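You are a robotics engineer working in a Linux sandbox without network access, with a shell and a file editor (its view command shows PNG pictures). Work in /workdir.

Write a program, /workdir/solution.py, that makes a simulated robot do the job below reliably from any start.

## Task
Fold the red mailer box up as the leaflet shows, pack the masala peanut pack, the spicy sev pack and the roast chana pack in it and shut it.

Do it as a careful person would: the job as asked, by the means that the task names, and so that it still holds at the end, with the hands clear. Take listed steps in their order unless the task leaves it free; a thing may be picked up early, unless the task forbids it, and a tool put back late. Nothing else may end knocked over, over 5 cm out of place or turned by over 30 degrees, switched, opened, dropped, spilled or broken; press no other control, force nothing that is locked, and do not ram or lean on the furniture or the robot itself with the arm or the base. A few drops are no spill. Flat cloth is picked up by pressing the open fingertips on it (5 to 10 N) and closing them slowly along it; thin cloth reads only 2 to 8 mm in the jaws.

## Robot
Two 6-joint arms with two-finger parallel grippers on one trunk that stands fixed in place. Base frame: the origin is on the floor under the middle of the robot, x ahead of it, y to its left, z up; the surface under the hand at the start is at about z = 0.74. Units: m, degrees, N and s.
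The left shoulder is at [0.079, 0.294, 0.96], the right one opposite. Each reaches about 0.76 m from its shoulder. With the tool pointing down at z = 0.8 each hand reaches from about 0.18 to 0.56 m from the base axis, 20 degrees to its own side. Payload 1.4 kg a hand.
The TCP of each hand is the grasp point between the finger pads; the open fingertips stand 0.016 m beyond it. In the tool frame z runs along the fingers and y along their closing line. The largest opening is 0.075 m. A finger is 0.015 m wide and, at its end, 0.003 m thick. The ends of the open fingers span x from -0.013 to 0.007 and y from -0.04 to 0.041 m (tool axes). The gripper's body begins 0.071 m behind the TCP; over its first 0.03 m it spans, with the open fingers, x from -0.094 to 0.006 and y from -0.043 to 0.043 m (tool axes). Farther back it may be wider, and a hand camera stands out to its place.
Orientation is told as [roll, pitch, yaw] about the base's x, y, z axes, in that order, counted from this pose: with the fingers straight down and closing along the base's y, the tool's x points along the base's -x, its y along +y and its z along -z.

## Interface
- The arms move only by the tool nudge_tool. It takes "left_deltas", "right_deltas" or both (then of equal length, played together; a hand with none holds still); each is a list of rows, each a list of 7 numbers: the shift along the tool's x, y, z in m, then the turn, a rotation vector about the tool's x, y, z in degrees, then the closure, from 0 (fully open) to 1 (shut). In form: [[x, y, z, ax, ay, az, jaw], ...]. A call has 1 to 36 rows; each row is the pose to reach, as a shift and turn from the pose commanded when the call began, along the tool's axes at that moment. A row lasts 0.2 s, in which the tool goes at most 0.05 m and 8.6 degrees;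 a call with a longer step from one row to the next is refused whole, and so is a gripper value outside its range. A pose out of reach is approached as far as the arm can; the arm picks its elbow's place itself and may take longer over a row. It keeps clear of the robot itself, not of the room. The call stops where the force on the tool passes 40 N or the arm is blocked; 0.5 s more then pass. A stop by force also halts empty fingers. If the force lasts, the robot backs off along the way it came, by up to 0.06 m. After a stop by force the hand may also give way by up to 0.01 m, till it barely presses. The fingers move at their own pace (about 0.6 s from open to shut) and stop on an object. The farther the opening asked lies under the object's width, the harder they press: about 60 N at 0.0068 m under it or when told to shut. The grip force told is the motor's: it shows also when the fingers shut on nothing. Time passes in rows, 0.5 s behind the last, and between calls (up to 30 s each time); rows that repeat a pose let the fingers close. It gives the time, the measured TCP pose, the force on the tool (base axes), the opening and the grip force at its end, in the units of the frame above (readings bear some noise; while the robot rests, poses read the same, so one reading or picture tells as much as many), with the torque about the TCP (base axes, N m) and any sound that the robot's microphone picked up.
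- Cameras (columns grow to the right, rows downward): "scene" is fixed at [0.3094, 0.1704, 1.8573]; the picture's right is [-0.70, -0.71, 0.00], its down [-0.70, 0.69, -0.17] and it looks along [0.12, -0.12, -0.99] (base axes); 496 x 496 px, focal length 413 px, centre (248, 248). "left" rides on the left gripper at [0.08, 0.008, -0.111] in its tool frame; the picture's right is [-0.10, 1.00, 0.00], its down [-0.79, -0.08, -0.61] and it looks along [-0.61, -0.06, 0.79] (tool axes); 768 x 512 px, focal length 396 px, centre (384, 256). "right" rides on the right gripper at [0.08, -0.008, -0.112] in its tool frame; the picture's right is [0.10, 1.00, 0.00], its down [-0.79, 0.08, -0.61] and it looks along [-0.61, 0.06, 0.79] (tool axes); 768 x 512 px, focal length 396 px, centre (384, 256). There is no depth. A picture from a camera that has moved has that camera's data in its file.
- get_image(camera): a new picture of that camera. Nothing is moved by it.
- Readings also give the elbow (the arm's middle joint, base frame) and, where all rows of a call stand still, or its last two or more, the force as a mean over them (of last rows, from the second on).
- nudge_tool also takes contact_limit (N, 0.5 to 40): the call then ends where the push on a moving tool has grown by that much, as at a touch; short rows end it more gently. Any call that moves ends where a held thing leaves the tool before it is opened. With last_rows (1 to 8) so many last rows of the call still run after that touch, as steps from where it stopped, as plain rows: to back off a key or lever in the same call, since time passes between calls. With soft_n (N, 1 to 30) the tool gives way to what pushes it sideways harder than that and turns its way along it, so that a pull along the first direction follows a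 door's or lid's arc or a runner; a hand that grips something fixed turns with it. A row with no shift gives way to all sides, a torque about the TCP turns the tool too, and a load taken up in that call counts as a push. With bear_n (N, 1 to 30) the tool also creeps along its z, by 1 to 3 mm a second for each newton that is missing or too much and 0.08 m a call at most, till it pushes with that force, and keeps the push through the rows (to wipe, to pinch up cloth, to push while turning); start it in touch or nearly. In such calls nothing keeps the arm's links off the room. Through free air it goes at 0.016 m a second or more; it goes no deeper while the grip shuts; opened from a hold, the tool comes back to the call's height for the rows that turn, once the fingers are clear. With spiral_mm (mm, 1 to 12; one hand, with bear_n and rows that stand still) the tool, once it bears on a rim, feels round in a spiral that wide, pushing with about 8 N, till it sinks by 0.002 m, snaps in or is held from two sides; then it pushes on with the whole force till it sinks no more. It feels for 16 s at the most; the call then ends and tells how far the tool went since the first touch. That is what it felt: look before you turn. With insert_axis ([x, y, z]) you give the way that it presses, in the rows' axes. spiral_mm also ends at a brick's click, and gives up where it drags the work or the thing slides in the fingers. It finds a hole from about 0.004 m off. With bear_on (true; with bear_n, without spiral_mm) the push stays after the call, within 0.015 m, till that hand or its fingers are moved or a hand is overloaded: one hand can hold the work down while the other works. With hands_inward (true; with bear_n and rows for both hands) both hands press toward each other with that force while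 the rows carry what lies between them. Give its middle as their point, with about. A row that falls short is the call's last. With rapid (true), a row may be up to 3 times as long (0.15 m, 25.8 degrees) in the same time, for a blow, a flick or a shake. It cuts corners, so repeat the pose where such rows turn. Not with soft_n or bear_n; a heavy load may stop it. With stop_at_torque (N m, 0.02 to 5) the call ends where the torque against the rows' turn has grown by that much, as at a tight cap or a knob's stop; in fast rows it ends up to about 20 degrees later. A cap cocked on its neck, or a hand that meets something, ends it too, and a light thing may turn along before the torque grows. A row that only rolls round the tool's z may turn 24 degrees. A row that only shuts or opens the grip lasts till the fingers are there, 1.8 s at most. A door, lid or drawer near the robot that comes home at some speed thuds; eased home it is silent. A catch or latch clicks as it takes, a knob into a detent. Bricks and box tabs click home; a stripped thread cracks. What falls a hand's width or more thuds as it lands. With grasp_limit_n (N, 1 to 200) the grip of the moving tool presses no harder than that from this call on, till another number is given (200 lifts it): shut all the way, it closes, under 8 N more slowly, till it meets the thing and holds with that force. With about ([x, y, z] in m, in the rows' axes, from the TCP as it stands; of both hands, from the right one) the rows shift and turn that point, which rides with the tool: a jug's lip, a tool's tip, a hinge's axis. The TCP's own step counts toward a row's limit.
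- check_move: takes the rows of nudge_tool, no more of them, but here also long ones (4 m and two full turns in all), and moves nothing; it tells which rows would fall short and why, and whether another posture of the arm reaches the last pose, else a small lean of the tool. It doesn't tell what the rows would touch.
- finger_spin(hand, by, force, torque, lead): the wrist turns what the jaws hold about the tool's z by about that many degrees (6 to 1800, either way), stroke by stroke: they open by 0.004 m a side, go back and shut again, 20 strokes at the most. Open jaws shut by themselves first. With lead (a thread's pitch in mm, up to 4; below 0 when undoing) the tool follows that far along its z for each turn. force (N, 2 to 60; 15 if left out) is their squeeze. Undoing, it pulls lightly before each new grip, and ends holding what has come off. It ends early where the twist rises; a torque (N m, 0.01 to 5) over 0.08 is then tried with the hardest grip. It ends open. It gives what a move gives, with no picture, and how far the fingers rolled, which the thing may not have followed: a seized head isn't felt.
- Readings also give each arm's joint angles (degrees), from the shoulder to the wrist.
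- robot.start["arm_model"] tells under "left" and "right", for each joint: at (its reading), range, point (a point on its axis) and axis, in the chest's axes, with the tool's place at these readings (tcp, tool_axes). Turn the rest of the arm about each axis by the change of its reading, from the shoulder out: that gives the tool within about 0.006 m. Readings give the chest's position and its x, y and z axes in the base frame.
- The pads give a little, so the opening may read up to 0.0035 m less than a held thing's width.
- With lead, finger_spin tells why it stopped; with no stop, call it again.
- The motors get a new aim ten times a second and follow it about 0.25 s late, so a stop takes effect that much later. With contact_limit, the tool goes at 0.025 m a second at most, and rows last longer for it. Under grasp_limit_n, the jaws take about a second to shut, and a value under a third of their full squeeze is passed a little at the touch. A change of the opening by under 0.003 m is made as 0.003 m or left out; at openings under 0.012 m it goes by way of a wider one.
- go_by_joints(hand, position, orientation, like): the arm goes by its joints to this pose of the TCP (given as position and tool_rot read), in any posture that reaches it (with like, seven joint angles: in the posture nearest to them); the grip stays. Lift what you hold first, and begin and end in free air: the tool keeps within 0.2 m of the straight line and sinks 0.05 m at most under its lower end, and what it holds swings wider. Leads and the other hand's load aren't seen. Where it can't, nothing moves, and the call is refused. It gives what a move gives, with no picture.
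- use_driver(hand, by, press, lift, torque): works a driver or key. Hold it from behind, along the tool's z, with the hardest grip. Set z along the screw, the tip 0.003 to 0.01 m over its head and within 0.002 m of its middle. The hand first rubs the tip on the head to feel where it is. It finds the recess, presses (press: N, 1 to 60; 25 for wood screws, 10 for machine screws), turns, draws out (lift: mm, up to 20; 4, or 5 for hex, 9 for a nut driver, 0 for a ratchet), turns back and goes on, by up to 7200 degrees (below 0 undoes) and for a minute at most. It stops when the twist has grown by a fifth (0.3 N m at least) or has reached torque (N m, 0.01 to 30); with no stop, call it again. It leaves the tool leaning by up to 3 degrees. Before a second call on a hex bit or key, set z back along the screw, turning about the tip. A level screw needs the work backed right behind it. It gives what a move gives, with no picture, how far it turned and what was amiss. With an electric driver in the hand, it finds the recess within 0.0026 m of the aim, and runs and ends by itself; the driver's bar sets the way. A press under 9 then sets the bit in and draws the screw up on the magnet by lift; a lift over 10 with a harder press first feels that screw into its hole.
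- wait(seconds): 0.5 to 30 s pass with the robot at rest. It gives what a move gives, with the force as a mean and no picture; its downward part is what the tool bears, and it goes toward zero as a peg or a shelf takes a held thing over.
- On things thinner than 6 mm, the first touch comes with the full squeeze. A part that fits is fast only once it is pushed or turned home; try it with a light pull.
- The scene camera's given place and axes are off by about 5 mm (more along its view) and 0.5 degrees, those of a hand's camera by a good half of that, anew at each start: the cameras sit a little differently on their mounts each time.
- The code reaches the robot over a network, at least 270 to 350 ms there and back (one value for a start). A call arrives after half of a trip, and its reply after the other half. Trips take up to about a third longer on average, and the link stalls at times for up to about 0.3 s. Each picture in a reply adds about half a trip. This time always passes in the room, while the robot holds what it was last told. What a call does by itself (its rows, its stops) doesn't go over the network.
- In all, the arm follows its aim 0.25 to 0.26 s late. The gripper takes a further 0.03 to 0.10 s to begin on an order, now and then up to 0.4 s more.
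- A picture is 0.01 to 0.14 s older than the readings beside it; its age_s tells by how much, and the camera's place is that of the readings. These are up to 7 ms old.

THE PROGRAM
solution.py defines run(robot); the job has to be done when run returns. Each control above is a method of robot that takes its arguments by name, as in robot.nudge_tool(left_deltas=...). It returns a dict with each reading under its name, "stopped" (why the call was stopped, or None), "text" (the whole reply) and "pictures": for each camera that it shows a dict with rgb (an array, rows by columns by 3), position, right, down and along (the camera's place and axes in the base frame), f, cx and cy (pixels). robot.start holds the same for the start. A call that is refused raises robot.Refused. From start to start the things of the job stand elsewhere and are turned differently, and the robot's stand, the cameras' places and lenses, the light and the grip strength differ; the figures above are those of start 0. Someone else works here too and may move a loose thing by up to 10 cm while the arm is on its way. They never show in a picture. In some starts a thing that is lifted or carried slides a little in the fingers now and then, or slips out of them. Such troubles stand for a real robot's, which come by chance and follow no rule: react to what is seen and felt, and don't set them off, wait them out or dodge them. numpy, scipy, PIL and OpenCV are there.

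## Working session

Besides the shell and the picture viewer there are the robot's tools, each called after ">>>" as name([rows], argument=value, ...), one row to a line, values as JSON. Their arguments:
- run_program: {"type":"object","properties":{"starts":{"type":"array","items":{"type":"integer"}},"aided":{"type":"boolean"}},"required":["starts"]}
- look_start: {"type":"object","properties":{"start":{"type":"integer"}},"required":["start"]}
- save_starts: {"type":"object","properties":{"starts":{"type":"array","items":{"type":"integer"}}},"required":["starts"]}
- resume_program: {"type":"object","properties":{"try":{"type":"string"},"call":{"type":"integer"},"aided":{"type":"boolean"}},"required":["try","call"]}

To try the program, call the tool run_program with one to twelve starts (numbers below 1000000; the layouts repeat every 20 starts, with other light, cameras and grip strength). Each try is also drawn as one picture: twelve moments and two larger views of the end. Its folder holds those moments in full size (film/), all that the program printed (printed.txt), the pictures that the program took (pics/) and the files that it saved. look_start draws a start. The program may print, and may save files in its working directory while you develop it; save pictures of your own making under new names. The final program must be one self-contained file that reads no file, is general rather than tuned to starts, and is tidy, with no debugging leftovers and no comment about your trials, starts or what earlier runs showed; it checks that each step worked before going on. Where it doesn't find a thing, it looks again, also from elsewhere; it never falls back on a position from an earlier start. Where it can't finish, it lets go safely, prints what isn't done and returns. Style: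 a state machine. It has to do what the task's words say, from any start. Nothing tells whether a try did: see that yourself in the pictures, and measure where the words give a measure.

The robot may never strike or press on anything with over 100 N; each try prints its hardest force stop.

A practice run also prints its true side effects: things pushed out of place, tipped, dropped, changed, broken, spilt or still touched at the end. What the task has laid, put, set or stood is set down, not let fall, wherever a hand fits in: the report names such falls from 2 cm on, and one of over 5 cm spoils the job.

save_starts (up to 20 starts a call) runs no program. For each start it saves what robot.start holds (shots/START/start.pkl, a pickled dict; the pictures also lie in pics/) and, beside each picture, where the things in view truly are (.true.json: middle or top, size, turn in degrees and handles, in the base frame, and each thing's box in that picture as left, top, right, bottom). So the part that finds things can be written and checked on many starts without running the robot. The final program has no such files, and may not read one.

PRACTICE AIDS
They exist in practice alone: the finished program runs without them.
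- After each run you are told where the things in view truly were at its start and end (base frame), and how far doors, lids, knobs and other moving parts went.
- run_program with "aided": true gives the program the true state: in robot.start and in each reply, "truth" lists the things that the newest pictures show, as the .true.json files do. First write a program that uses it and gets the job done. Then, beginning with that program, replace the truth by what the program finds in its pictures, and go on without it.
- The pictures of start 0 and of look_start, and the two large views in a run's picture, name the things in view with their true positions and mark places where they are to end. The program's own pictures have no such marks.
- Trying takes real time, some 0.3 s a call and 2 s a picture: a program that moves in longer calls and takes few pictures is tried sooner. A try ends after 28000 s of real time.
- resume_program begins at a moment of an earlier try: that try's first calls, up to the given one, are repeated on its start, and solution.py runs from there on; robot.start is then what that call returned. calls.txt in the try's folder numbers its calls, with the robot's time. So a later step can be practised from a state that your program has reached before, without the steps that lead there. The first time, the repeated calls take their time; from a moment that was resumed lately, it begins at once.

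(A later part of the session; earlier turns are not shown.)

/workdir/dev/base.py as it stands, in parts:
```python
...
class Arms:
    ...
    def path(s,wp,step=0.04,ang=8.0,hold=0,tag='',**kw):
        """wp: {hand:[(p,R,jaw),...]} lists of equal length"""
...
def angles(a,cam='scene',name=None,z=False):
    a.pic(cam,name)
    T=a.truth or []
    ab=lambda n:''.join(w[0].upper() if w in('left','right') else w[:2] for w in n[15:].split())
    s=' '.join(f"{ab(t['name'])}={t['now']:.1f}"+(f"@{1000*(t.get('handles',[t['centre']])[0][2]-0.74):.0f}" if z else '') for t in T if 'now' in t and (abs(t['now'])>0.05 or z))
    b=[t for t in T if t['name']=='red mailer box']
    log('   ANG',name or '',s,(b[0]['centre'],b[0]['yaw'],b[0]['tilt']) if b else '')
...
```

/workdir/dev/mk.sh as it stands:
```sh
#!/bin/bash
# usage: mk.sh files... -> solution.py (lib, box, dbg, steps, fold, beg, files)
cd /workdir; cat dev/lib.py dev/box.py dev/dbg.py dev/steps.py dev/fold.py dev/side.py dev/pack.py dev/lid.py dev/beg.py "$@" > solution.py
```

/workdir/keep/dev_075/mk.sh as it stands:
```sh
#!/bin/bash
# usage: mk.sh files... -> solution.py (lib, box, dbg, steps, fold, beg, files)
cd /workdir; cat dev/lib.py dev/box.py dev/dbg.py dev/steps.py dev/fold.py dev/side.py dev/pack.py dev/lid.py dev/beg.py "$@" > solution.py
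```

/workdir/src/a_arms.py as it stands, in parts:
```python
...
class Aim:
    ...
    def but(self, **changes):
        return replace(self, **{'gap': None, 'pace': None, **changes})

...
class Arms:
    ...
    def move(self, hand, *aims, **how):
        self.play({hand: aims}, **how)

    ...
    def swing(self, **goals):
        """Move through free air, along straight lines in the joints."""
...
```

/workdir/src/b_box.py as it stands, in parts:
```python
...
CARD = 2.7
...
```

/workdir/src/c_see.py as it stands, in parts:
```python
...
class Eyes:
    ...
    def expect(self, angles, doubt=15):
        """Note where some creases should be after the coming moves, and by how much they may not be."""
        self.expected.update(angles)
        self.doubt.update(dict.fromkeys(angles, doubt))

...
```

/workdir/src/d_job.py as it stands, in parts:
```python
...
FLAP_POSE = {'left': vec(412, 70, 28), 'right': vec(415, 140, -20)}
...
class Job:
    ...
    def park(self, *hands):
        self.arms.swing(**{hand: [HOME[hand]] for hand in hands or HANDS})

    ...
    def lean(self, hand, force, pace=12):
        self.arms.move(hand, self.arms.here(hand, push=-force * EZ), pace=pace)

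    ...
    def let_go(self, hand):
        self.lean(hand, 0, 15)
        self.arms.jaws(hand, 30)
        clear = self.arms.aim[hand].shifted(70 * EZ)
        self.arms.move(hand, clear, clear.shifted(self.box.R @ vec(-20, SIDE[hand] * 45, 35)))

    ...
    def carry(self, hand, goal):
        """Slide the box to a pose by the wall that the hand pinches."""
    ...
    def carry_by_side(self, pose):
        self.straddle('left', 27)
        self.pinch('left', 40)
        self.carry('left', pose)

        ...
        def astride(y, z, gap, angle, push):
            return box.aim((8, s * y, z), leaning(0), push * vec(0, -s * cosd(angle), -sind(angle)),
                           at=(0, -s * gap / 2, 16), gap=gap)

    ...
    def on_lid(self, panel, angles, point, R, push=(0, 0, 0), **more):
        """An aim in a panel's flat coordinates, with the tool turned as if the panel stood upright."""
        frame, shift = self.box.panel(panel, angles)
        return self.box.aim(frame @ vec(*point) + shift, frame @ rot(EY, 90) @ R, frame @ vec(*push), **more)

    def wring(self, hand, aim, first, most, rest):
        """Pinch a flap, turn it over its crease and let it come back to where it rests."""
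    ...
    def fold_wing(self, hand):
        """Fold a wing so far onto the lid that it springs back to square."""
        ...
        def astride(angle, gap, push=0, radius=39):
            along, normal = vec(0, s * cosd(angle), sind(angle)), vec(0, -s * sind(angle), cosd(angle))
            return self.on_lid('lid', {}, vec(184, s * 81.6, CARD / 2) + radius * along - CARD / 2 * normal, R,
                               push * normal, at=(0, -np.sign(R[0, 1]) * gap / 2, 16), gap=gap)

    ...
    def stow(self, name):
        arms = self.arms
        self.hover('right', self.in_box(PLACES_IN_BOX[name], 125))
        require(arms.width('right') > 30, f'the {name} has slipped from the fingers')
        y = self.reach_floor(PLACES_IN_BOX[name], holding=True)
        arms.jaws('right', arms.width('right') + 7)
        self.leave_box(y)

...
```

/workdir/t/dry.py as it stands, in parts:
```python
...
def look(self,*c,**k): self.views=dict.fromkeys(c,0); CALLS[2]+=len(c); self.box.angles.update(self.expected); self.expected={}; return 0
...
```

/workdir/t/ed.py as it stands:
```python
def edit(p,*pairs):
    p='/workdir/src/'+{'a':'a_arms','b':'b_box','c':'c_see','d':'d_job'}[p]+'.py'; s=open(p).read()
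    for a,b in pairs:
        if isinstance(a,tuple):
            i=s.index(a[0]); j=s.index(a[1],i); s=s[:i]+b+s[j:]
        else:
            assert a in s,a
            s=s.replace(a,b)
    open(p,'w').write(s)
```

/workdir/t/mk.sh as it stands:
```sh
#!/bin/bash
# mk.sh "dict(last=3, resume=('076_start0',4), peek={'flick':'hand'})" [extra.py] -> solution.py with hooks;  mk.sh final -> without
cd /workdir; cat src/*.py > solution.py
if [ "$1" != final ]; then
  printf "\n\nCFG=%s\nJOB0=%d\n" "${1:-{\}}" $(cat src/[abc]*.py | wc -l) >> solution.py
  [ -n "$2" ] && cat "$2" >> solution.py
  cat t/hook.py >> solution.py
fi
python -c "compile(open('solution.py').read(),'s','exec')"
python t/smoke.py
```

View /tmp/a.png

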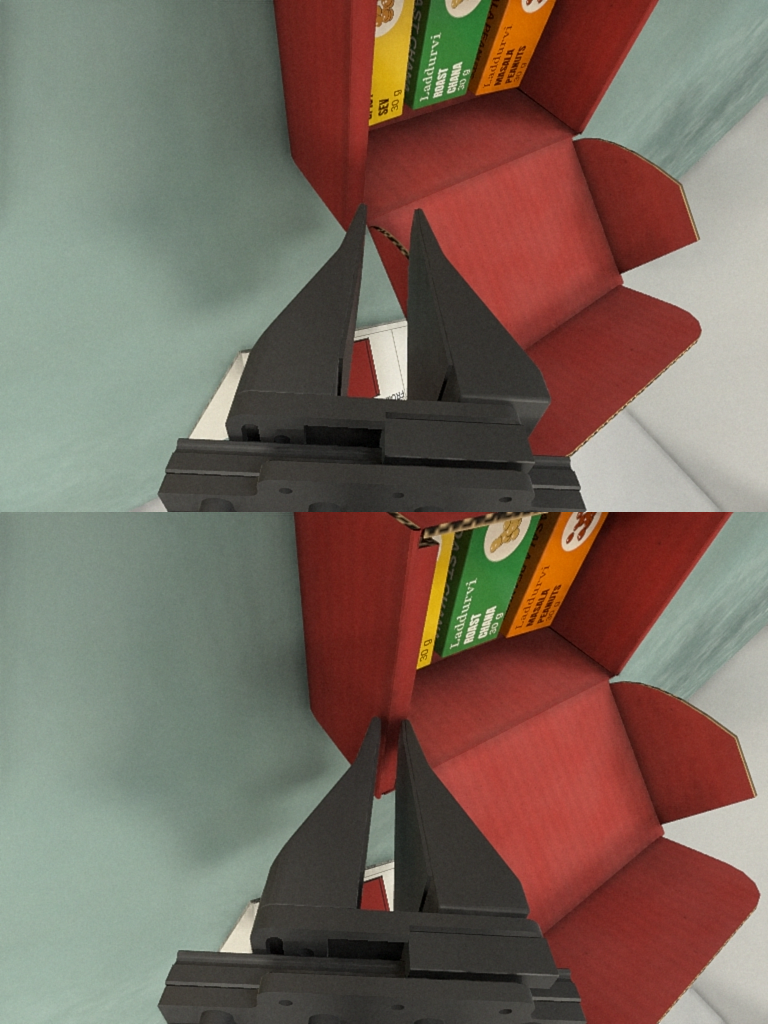

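```bash
cd /workdir
cat > /tmp/e1.py <<'EOF'
import sys; sys.path.insert(0,'/workdir/t')
from ed import edit
edit('d',(("        self.eyes.expect({name: 88}, 12)\n        self.eyes.expect({'lid': self.box.angles['lid']}, 8)","    def fold_left_wing"),'''        for gap in (13, 11.5, 10):
            self.eyes.expect({name: 90}, 10)
            self.eyes.expect({'lid': self.box.angles['lid']}, 8)
            if self.box.angles[name] < 30:
                self.wring(hand, held, self.box.angles[name], 95, 50)
                arms.move(hand, astride(20, 50, 0, 85), pace=25)
            else:
                arms.swing(**{hand: [astride(20, 50, 0, 85)]})
            arms.move(hand, astride(25, 50, 0, 55), pace=25)
            arms.move(hand, *[astride(*row) for row in (
                (45, 60, 0), (60, 62, 0.5), (75, 62, 1), (90, 58, 2), (105, 52, 2.5), (120, 44, 2), (135, 36, 1.5),
                (150, 26, 1), (168, 14, 0))], pace=12, rest=2)
            deeper = self.on_lid('lid', {}, (184, s * 40, CARD), R, gap=gap)
            arms.move(hand, astride(150, 30), deeper.but(gap=30), deeper, pace=12, rest=2)
            arms.move(hand, astride(150, 35), astride(120, 60), astride(90, 70), astride(70, 70, 0, 50),
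                      astride(35, 70, 0, 88), pace=22)
            self.park(hand)
            self.eyes.look('scene', hand)
            if self.box.angles[name] > 88.5:
                return

    def fold_right_wing(self):
        self.carry_by_side(FLAP_POSE['right'])
        self.lean('left', 12)
        self.fold_wing('right')
        self.carry('left', FLAP_POSE['left'])
        self.let_go('left')

'''))
EOF
python /tmp/e1.py; t/mk.sh "dict()"; cat t/dry.py | head -80; grep -n "def in_box" -A3 keep/src_091/d_job.py; grep -n PLACES_IN_BOX keep/src_091/d_job.py | head -2
```

```text
smoke ok
"""mock run of the final-form source: joint margins and clearances. usage: dry.py starts [first state] [last state]"""
exec(open('/workdir/t/h.py').read()); sys.path.insert(0,'/workdir/dev'); sys.dont_write_bytecode=True
import geo as G, inspect
OLD={n:n for n in('front','back','lid','tuck')}
for s in HANDS:
    for a,b in(('front ear','fear'),('back ear','bear'),('outer','outer'),('top','top'),('inner','inner'),('wing','wing')): OLD[f'{s} {a}']=b+s[0].upper()
ALL=os.environ.get('ALL'); FAST=os.environ.get('FAST'); DRAW=os.environ.get('DRAW','').split(','); ims=[]
def caller():
    return '/'.join(f'{f.function}:{f.lineno}' for f in inspect.stack(0)[2:] if f.filename.endswith('d_job.py') and f.function not in('run','<lambda>'))
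def put(self,h,p,R):
    self.reading[h+'_position']=p/1000; self.reading[h+'_tool_rot']=Rotation.from_matrix(R@DOWN).as_euler('xyz',degrees=True); self.reading[h+'_joint angles']=np.insert(inverse(h,p,R),2,0)
def play(self,paths,pace=40,bend=8,rest=0,**o):
    box=JOB.box; tag=caller(); free=inspect.stack(0)[1].function=='swing'; worst={}; mm=(99,); gap=(999,); ch=999; lean=0
    cmd={h:self.rows(h,a,pace,bend) for h,a in paths.items()}; sent=dict(self.sent); self.sent={h:read_pose(self.reading,h) for h in HANDS}
    real={h:self.rows(h,[a.but(push=(0,0,0),gap=a.gap) for a in aims],20,10) for h,aims in paths.items()}; self.sent=sent
    for h,aims in paths.items():
        self.aim[h]=aims[-1]
        for a in aims:
            q=inverse(h,a.tcp,a.R); m=min((q-JOINT_LOW).min(),(JOINT_HIGH-q).min(),q[2]-20)
            if m<mm[0]: mm=(round(m),h[0],q.round())
    CALLS[0]+=1; CALLS[1]+=max(map(len,cmd.values()))
    for i in range(max(map(len,cmd.values()))):
        for h in cmd: *self.sent[h],self.gap[h]=cmd[h][min(i,len(cmd[h])-1)]
        if not FAST or 'shove' in tag: gap=min(gap,G.armgap(*[G.armpts(h,*self.sent[h],1-self.gap[h]/75) for h in HANDS]))
    for i in range(max(map(len,real.values())))[::-1][::2 if FAST else 1][::-1]:
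        for h in real:
            p,R,g=real[h][min(i,len(real[h])-1)]; put(self,h,p,R); pts=G.armpts(h,p,R,1-g/75); ch=min(ch,G.chest(pts))
            for part,P in pts.items():
                for n,c,Q,half in THINGS:
                    d=np.linalg.norm(np.maximum(np.abs((P-c)@Q)-half,0),axis=1).min()
                    if d<15 and 'pick' not in tag and d<worst.get((h[0],part,n),(99,))[0]: worst[(h[0],part,n)]=(d,part)
            for d,part,panel in [] if FAST else G.clear(pts,box.origin,box.pose[2],{OLD[k]:v for k,v in box.angles.items()},15 if free else 6):
                if not(free or ALL or panel=='table') or not free and (part[0]=='f' and int(part[1:])<=16 or part=='tip'): continue
                k=(h[0],'f' if part[0]=='f' else part,panel)
                if d<worst.get(k,(99,))[0]: worst[k]=(d,part)
    for h in HANDS: self.reading[h+'_grip_width']=max(self.gap[h],HOLD[h],8*('roll_side' in tag))/1000
    out=' '.join(f'{k[0]}.{v[1]}-{k[2]}:{v[0]:.0f}' for k,v in sorted(worst.items(),key=lambda x:x[1][0])[:4])
    if mm[0]<5: out+=f' MARGIN{mm}'
    if gap[0]<28: out+=f' GAP{gap}'
    if ch<15: out+=f' CHEST{ch}'
    if out and (tag,out) not in SEEN: print(ST,tag,out); SEEN.add((tag,out))
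    if any(d and tag.startswith(d) for d in DRAW):
        for az,el in ((box.pose[2]+270,15),(box.pose[2]+180,15),(180,89)): ims.append(G.preview(box.origin,box.pose[2],{OLD[k]:v for k,v in box.angles.items()},[G.armpts(h,*read_pose(self.reading,h),1-self.gap[h]/75) for h in HANDS],az,el,label=tag))
    return 0
def jaws(self,h,gap,force=200):
    self.gap[h]=gap; HOLD[h]=41 if force==16 else 0 if force==200 else 3; self.reading[h+'_grip_width']=max(gap,HOLD[h])/1000; CALLS[0]+=1; return 1
def look(self,*c,**k): self.views=dict.fromkeys(c,0); CALLS[2]+=len(c); self.box.angles.update(self.expected); self.expected={}; return 0
def find_blank(self,cam): t=T['red mailer box']; self.box.place(t['centre'][0]*1000,t['centre'][1]*1000,(t['yaw']+180)%180-90)
def take(self,cam):
    v=View(cam,self.robot.start['pictures'][cam],self.arms.reading); return v
def pack_pose(n,v,e): t=T[n]; return vec(*t['centre'])*1000-(0,0,9),t['yaw']
def pack_spot(n,v,e): return np.tile(JOB.box.origin if 'is_in_box' in caller() else vec(*T[n]['centre'])*1000,(400,1)),0
_shove=Job.shove
def shove(self,poses):
    P=np.vstack([np.linspace(a,b,12) for a,b in zip([self.box.pose]+poses,poses)]); w={}
    for p in P:
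        W=Box(*p).origin+RIM@rot(EZ,p[2]).T; w['x']=max(w.get('x',0),W[:,0].max())
        for n,c,Q,half in THINGS[:1]: w[n]=min(w.get(n,99),np.linalg.norm(np.maximum(np.abs((W-c)@Q)-half,0)[:,:2],axis=1).min())
    if w['x']>722 or w['tray']<15: print(ST,'shove',P[0],P[-1],np.round(list(w.values())))
    _shove(self,poses)
Arms.play,Arms.jaws,Arms.settle,Eyes.look,Eyes.find_blank,Eyes.find_fingers,Eyes.take,Job.shove=play,jaws,lambda s,h:0,look,find_blank,lambda s,v:0,take,shove
_where=Arms.where
Arms.where=lambda s,h:_where(s,h)+(10*EZ if 'touch_top' in caller() else 0)
SEEN=set(); first,last=(int(a) for a in (sys.argv[2:]+['0','99'][len(sys.argv)-2:]))
for ST in eval('['+sys.argv[1]+']'):
    T=truth_of(ST); r=still(ST)[0]; JOB=Job(r);  HOLD=dict.fromkeys(HANDS,0); CALLS=[0,0,0]; s=T['spicy sev pack']; ps=[vec(*T[n]['centre'])*1000 for n in TINTS]
    THINGS=[('tray',vec(*ps[1][:2],747),rot(EZ,heading(ps[2]-ps[0])+90),vec(68,128,7))]+[('pack',vec(*T[n]['centre'])*1000,rot(EZ,T[n]['yaw']),vec(39,21,9)) for n in TINTS]
    for k,state in enumerate(STATES):
        if k>last: break
        if k<first:
            if k==first-1: exec(os.environ.get('SET',''))
            continue
        try: JOB.bring_box(state.pose); JOB.arms.clicks=2*(k>=4)+2*(k>=6); state.act(JOB); JOB.inspect()
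        except Trouble as t: print(ST,state.name,'TROUBLE',t); JOB.eyes.look()
        if not state.is_done(JOB): print(ST,state.name,'not done')
print('calls, rows, pictures',CALLS)
if ims: sheet(ims,3,1)
654:    def in_box(self, y, z, **more):
655-        """The aim that leads the right hand into the box, past its lid."""
656-        return self.box.aim((np.interp(z, (20, 80, 125), (3, -4, -30)), y, z), tool(0, 65), **more)
657-
17:PLACES_IN_BOX = dict(zip(TINTS, (33, -33, 0)))
659:        arms, y = self.arms, PLACES_IN_BOX[name]
```

```bash
cd /workdir; sed -n 200,467p src/c_see.py
```

```text
                twist(self.heel, self.R[:, 0]), twist(self.heel, self.R[:, 1])]
        return np.array(pose).T, np.array(turns).T


def slide(way):
    return np.r_[way, 0, 0, 0]


def twist(point, axis):
    return np.radians(np.r_[np.cross(point, axis), axis])


def pulls(view, eye, points, ways):
    """How far each point's pixel goes along its way for a unit slide or twist of the point."""
    seen = (points - eye[0]) @ eye[1]
    slope = np.c_[ways, -np.sum(ways * seen[:, :2], 1) / seen[:, 2]] * view.f / seen[:, 2:] @ eye[1].T
    return np.c_[slope, np.cross(points, slope)], view.f / seen[:, 2]


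def mount_twists(eye):
    return np.array([slide(axis) for axis in eye[1].T] + [twist(eye[0], axis) for axis in eye[1].T]).T


def climb(score, start, spread, tries, rng):
    """Improve a vector by random steps in one or two of its numbers at a time."""
    best, top = start, score(start)
    free = np.flatnonzero(spread)
    for _ in range(tries):
        trial, k = best.copy(), rng.choice(free, rng.integers(1, 3))
        trial[k] += rng.normal(size=len(k)) * spread[k] * rng.choice((0.15, 0.5, 1.5))
        value = score(trial)
        if value > top:
            best, top = trial, value
    return best


# The merit of a fit counts the red pixels that it covers and the edge points that it meets or misses.
Fit = namedtuple('Fit', 'match merit stray state covariance')
CLEARLY = 150


class Eyes:
    """Fits the folded blank to pictures, and learns on the way how cameras and joints are off."""

    def __init__(self, robot, arms, box):
        self.robot, self.arms, self.box = robot, arms, box
        self.rng = np.random.default_rng(0)
        self.errors = np.zeros(LASTING)
        hand_mount, joints = (3, 3, 5, 0.3, 0.3, 0.3), (1, 1, 1.3, 2.5, 2.5, 2.5)
        self.covariance = np.diag(np.r_[5, 5, 9, 0.5, 0.5, 0.5, hand_mount, hand_mount, joints, joints] ** 2)
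        self.doubt, self.expected, self.views = dict.fromkeys(CREASES, 0.3), {}, {}

    def take(self, camera):
        view = View(camera, self.robot.get_image(camera=camera)['pictures'][camera], self.arms.reading)
        view.mask_robot(self.errors)
        return view

    def expect(self, angles, doubt=15):
        """Note where some creases should be after the coming moves, and by how much they may not be."""
        self.expected.update(angles)
        self.doubt.update(dict.fromkeys(angles, doubt))

    def know(self, angles, doubt):
        """Note where the fingers have felt some creases to be."""
        self.box.angles.update(angles)
        self.expect(angles, doubt)

    def priors(self, slip, tilt):
        """State and spread as expected; after a big fold also as if it had come off by half or not at all."""
        seen, hoped, doubt = (vec(*values.values()) for values in (
            self.box.angles, {**self.box.angles, **self.expected}, self.doubt))
        shapes, change = [(hoped, doubt)], np.abs(hoped - seen)
        if change.max() > 40:
            shapes += [(angles, np.maximum(doubt, 25 * (change > 10))) for angles in ((seen + hoped) / 2, seen)]
        for angles, doubt in shapes:
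            back = angles[list(CREASES).index('back')]
            tip = back / 2 * (4 < back < 45)  # the lid's weight may tip the box onto its back wall
            yield (np.r_[self.errors, self.box.pose, 0, 0, tip, angles],
                   np.r_[slip, slip, slip / 2, tilt, tilt, max(tilt, 1.4 * tip), doubt])

    def free_fit(self, views, prior, spread):
        """Fit, and set panels free whose edges are not where they should be, as long as that helps."""
        best = self.fit(views, prior, spread)
        while best.stray.any():
            spread = np.maximum(spread, np.r_[np.zeros(6), 20 * best.stray[1:] + 10 * CARRIED[best.stray].any(0)])
            fit = self.fit(views, prior, spread)
            if fit.merit < best.merit + CLEARLY or fit.match < best.match:
                break
            best = fit
        return best

    def best_fit(self, views, priors):
        """The fit from the first prior, unless another one is clearly better."""
        first, *others = (self.free_fit(views, *prior) for prior in priors)
        return max([first] + [fit for fit in others if fit.merit > first.merit + CLEARLY], key=lambda fit: fit.merit)

    def look(self, *cameras, slip=5, tilt=0.2):
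        """Bring the box up to date, and return how far it was from where it was taken to be."""
        views, before = [self.take(camera) for camera in cameras], self.box.pose
        fit = self.best_fit(views, self.priors(slip, tilt))
        if fit.match < 0.65:
            if 'scene' not in cameras:
                views.insert(0, self.take('scene'))
            moved = [(self.search(views[0], prior, 140, 45), spread) for prior, spread in self.priors(8, tilt)]
            fit = self.best_fit(views, [*self.priors(slip, tilt), *moved])
        self.accept(views, fit, 0.45)
        return np.linalg.norm((self.box.pose - before) * (1, 1, 2))

    def find_blank(self, camera):
        """Find the flat blank anywhere in a camera's picture."""
        view, (prior, spread) = self.take(camera), next(self.priors(8, 0.1))
        prior[POSE][:2] = 400, 170
        for reach in (500, 60):
            prior = self.search(view, prior, reach, 180)
        self.accept([view], self.fit([view], prior, spread), 0.6)

    def accept(self, views, fit, least):
        if fit.match < least:
            raise Trouble('the box is not to be made out')
        self.errors, self.covariance = fit.state[:LASTING], fit.covariance[:LASTING, :LASTING] + DRIFT
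        self.expected, self.views = {}, {view.camera: view for view in views}
        for view, play in zip(views, fit.state[ANGLES.stop:].reshape(-1, 6)):
            if view.camera in HANDS:
                self.arms.offset[view.camera] = fit.state[OFFSET[view.camera]] + play
        self.box.place(*fit.state[POSE][:3])
        for name, angle, doubt in zip(CREASES, fit.state[ANGLES], np.diag(fit.covariance)[ANGLES] ** 0.5):
            self.box.angles[name] = angle
            self.doubt[name] = max(doubt, min(self.doubt[name], 3))

    def search(self, view, state, reach, degrees):
        """The state with the box shifted and turned to where it covers the red best."""
        eye, place, found = view.eye(state), vec(*state[POSE][:2], TABLE), []
        margin = int(reach * view.f / np.linalg.norm(place - eye[0]) / view.scale)
        weight, middle = np.pad(view.weight, margin), view.pixels(place, eye)
        for yaw in np.arange(-degrees, degrees + 1, 5):
            trial = state.copy()
            trial[POSE][2] = (trial[POSE][2] + yaw + 180) % 360 - 180
            shadow = view.shadow(Shape(trial).outlines(), eye).astype(np.float32)
            shift = np.subtract(cv2.minMaxLoc(cv2.matchTemplate(weight, shadow, cv2.TM_CCORR))[3], margin)
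            trial[POSE][:2] = view.on_level(middle + shift * view.scale, eye, TABLE)[:2]
            found.append((view.cover(Shape(trial).outlines(), eye), trial))
        return max(found, key=lambda result: result[0])[1]

    def guess(self, views, prior, spread):
        """A rough state, from the red areas alone."""
        unsure = np.r_[np.diag(self.covariance) ** 0.5, spread]
        unsure[:OFFSET['left'].start] = 0
        for hand in set(HANDS) - {view.camera for view in views}:
            unsure[OFFSET[hand]] = 0
        unsure[unsure < 1] = 0

        def score(state):
            outlines = Shape(state).outlines()
            strain = np.sum(np.log1p(((state - prior) / np.maximum(unsure, 1)) ** 2 / 2))
            return sum(view.cover(outlines, view.eye(state)) for view in views) - 16 * strain

        state = climb(score, prior, unsure, 400, self.rng)
        for k in ANGLES.start + np.flatnonzero(unsure[ANGLES] > 9):
            angles = np.clip(prior[k] + unsure[k] * np.linspace(-3, 3, 31), -60, 115)
            state = max([state] + [np.r_[state[:k], angle, state[k + 1:]] for angle in angles], key=score)
        return climb(score, state, unsure, 300, self.rng)

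    def fit(self, views, prior, spread):
        """Move the model's edges onto those in the pictures; the share that gets there is the match."""
        size, plays = len(prior), np.zeros(6 * len(views))
        state, prior = np.r_[self.guess(views, prior, spread), plays], np.r_[prior, plays]
        known = np.diag(np.r_[np.ones(LASTING), spread, np.tile(PLAY, len(views))] ** -2.0)
        known[:LASTING, :LASTING] = np.linalg.inv(self.covariance)
        damping = np.zeros(len(state))
        damping[ANGLES] = 0.02
        for reach in (20, 14, 10, 7, 5, 4, 4):
            shape = Shape(state)
            found = [self.measure(view, shape, state, slice(size + 6 * k, size + 6 * k + 6), reach)
                     for k, view in enumerate(views)]
            panel, slopes, misses, noise, clear = map(np.concatenate, zip(*found))
            step = np.zeros(len(state))
            for slack in (4, 4, 2, 1, 1, 1):
                left = (misses - slopes @ step) / noise
                weight = clear / (3 * noise * (1 + (left / slack) ** 2)) ** 2
                information = known + slopes.T @ (weight[:, None] * slopes)
                step = np.linalg.solve(information + np.diag(damping),
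                                       slopes.T @ (weight * misses) + known @ (prior - state))
            state = state + step
        outlines, plays, met = Shape(state).outlines(), state[size:].reshape(-1, 6), clear & (np.abs(left) < 2)
        cover = sum(view.cover(outlines, view.eye(state, play)) for view, play in zip(views, plays))
        stray = np.bincount(panel, 0.4 - met, len(NAMES)) > 2
        return Fit(met.sum() / max(len(met), 30), cover + np.where(met, 6, -3).sum(), stray, state,
                   np.linalg.inv(information))

    def measure(self, view, shape, state, play, reach):
        """For each expected edge in a view: its panel, slopes by the state, miss, noise, and if it is clear."""
        eye = view.eye(state, state[play])
        panel, points, pixels, ways = shape.edges(view, eye)
        pull, zoom = pulls(view, eye, points, ways)
        slopes = np.zeros((len(panel), len(state)))
        of_pose, of_creases = shape.twists()
        slopes[:, POSE], slopes[:, ANGLES] = pull @ of_pose, pull @ of_creases * CARRIED[panel]
        slopes[:, MOUNT[view.camera]] = -pull @ mount_twists(eye)
        if view.camera in HANDS:
            joints = forward(view.camera, read_joints(view.reading, view.camera))[2:]
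            slopes[:, play] = slopes[:, OFFSET[view.camera]] = -pull @ np.array([*map(twist, *joints)]).T
        else:
            reach = max(3, reach // 3)
        misses, clear = view.red_ends(pixels, ways, reach)
        return panel, slopes, misses, np.hypot(max(0.6, reach / 5), 0.5 * zoom), clear

    def find_fingers(self, views):
        """Learn how a hand's camera sits from where the open fingertips are in its pictures."""
        view = views[0]
        for end in FINGER_ENDS:
            seat = view.mounted(self.errors)
            expected = view.pixels(end, seat)
            found = [pixel for pixel in (v.fingertip(expected) for v in views) if pixel is not None]
            if found:
                slopes = np.zeros((2, LASTING))
                pull = pulls(view, seat, np.array([end, end]), np.eye(2))[0]
                slopes[:, MOUNT[view.camera]] = -pull @ mount_twists(seat)
                shared = self.covariance @ slopes.T
                gain = shared @ np.linalg.inv(slopes @ shared + 2 * np.eye(2))
                self.errors = self.errors + gain @ (np.median(found, 0) - expected)
                self.covariance = self.covariance - gain @ shared.T


# The colour of each pack, as a measure that is higher on it than on tray, table, box and the others.
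TINTS = {'masala peanut pack': lambda r, g, b: np.minimum(r - g, 1.5 * (g - b)),
         'spicy sev pack': lambda r, g, b: g - b - np.abs(r - g),
         'roast chana pack': lambda r, g, b: g - np.maximum(r, b)}
PACK = corners((-39, 39), (-21, 21), (0, 18))
PLAN = np.stack(np.meshgrid(np.arange(180, 700.0), np.arange(-520, 480.0), TABLE + 22, indexing='ij'), -1)[:, :, 0]
COMPASS = np.array([(cosd(a), sind(a)) for a in range(0, 360, 10)])


def pack_spot(name, view, eye):
    """The places of the plan that have a pack's colour, and which of them border on the robot."""
    pixels = view.pixels(PLAN, eye).astype(np.float32)
    rgb = cv2.remap(view.rgb, pixels, None, cv2.INTER_LINEAR)
    hidden = cv2.remap(view.hidden, pixels, None, cv2.INTER_NEAREST, borderValue=1)
    tint = np.maximum(TINTS[name](*rgb.transpose(2, 0, 1)) / (rgb.max(2) + 12), 0) * (1 - hidden)
    peak = np.unravel_index(cv2.GaussianBlur(tint, (0, 0), 10).argmax(), tint.shape)
    away = np.linalg.norm(PLAN - PLAN[peak], axis=2)
    inside, around = np.percentile(tint[away < 20], 70), np.percentile(tint[(away > 55) & (away < 70)], 75)
    mask = cv2.morphologyEx((tint > (inside + around) / 2).astype(np.uint8), cv2.MORPH_OPEN, np.ones((3, 3)))
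    labels = cv2.connectedComponents(cv2.dilate(mask, np.ones((5, 5))))[1] * mask
    spot = labels == 1 + np.argmax(np.bincount(labels[away < 20], minlength=2)[1:])
    spot &= inside > max(0.22, around + 0.1)
    return PLAN[spot], cv2.dilate(hidden, np.ones((7, 7)))[spot] > 0


def pack_pose(name, view, eye):
    """The middle of a lying pack's underside and its heading, or None if it is not in plain view."""
    places, bordering = pack_spot(name, view, eye)
    if len(places) < 1500:
        return None
    reaches = places[:, :2] @ COMPASS.T
    free = ~bordering[reaches.argmax(0)]

    def misses(x):
        """By how much the outline is off all round; x ends with the heading and the blur's margin."""
        rays = x[:3] + PACK @ rot(EZ, x[3]).T - eye[0]
        outline = eye[0] + rays * (places[0, 2] - eye[0][2]) / rays[:, 2:]
        return np.r_[((outline[:, :2] @ COMPASS.T).max(0) - x[4] - reaches.max(0)) * free,
                     (x[2] - TABLE - 6) / 1.5, 2 * x[4] - 1]

    best = min((least_squares(misses, np.r_[places.mean(0)[:2], TABLE + 6, yaw, 0.5], loss='soft_l1')
                for yaw in (0, 45, 90, 135)), key=lambda result: result.cost)
    if free.sum() < 28 or np.percentile(np.abs(best.fun[:-2]), 80) > 2.5:
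        return None
    return best.x[:3], best.x[3]
```

```bash
cd /workdir; cat t/dryall.sh; (python t/dry.py 0 8 9 2>&1 <<< "" | tail -3) ; SET="POSE0=(415,140,-20); LID0=-32; MORE={'right wing':84}; $(cat /tmp/set9.txt)" python t/dry.py 0 8 8 | tail; echo; SET="POSE0=(412,70,28); LID0=-32; MORE={'left wing':84}; $(cat /tmp/set9.txt)" python t/dry.py 0 9 9 | tail; echo;  ALL=1 SET="POSE0=(412,70,28); LID0=-36; MORE={'left wing':95,'right wing':95,'tuck':65}; $(cat /tmp/set9.txt)" python t/dry.py 0 12 14 | tail -20
```

```text
#!/bin/bash
cd /workdir; (FAST=1 python t/dry.py 0,1,2,3,4,5,6,7,8,9 $@ > /tmp/d1.txt &  FAST=1 python t/dry.py 10,11,12,13,14,15,16,17,18,19 $@ > /tmp/d2.txt; wait)
cat /tmp/d1.txt /tmp/d2.txt | python -c "
import sys,re,collections
B=collections.defaultdict(list)
for l in sys.stdin:
    p=l.split(); m=re.findall(r'(\S+-(?:pack|tray)):(\d+)',l)
    for k,v in m: B[p[1],k].append((int(v),int(p[0])))
    for k in('MARGIN','GAP','CHEST'):
        for v in re.findall(k+r'\(?(-?\d+)',l): B[p[1],k].append((int(v),int(p[0])))
    if 'TROUBLE' in l or p[1]=='shove': print(l.strip())
for k,v in B.items():
    if min(v)[0]<(28 if k[1]=='GAP' else 3 if k[1]=='MARGIN' else 10): print(*k,sorted(v)[:3])
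"
0 fold_wing:597/fold_left_wing:613 l.wrist-table:-48 l.body-table:-37 l.cam-table:-14 MARGIN(-45, 'l', array([-23., 109.,  14., 133.,   8., -75.]))
0 park:96/fold_wing:599/fold_left_wing:613 l.tip-table:-22 l.wrist-table:-13 l.body-table:-2 l.cam-table:14 MARGIN(1, 'l', array([-24.,  88.,  42.,  87.,  10., -43.]))
calls, rows, pictures [36, 246, 12]
calls, rows, pictures [17, 115, 11]

calls, rows, pictures [15, 84, 7]

0 leave_box:708/stow:716/pack:739 r.f70-wingL:1
0 leave_box:708/stow:716/pack:739 r.f70-wingR:1
calls, rows, pictures [45, 245, 17]
```

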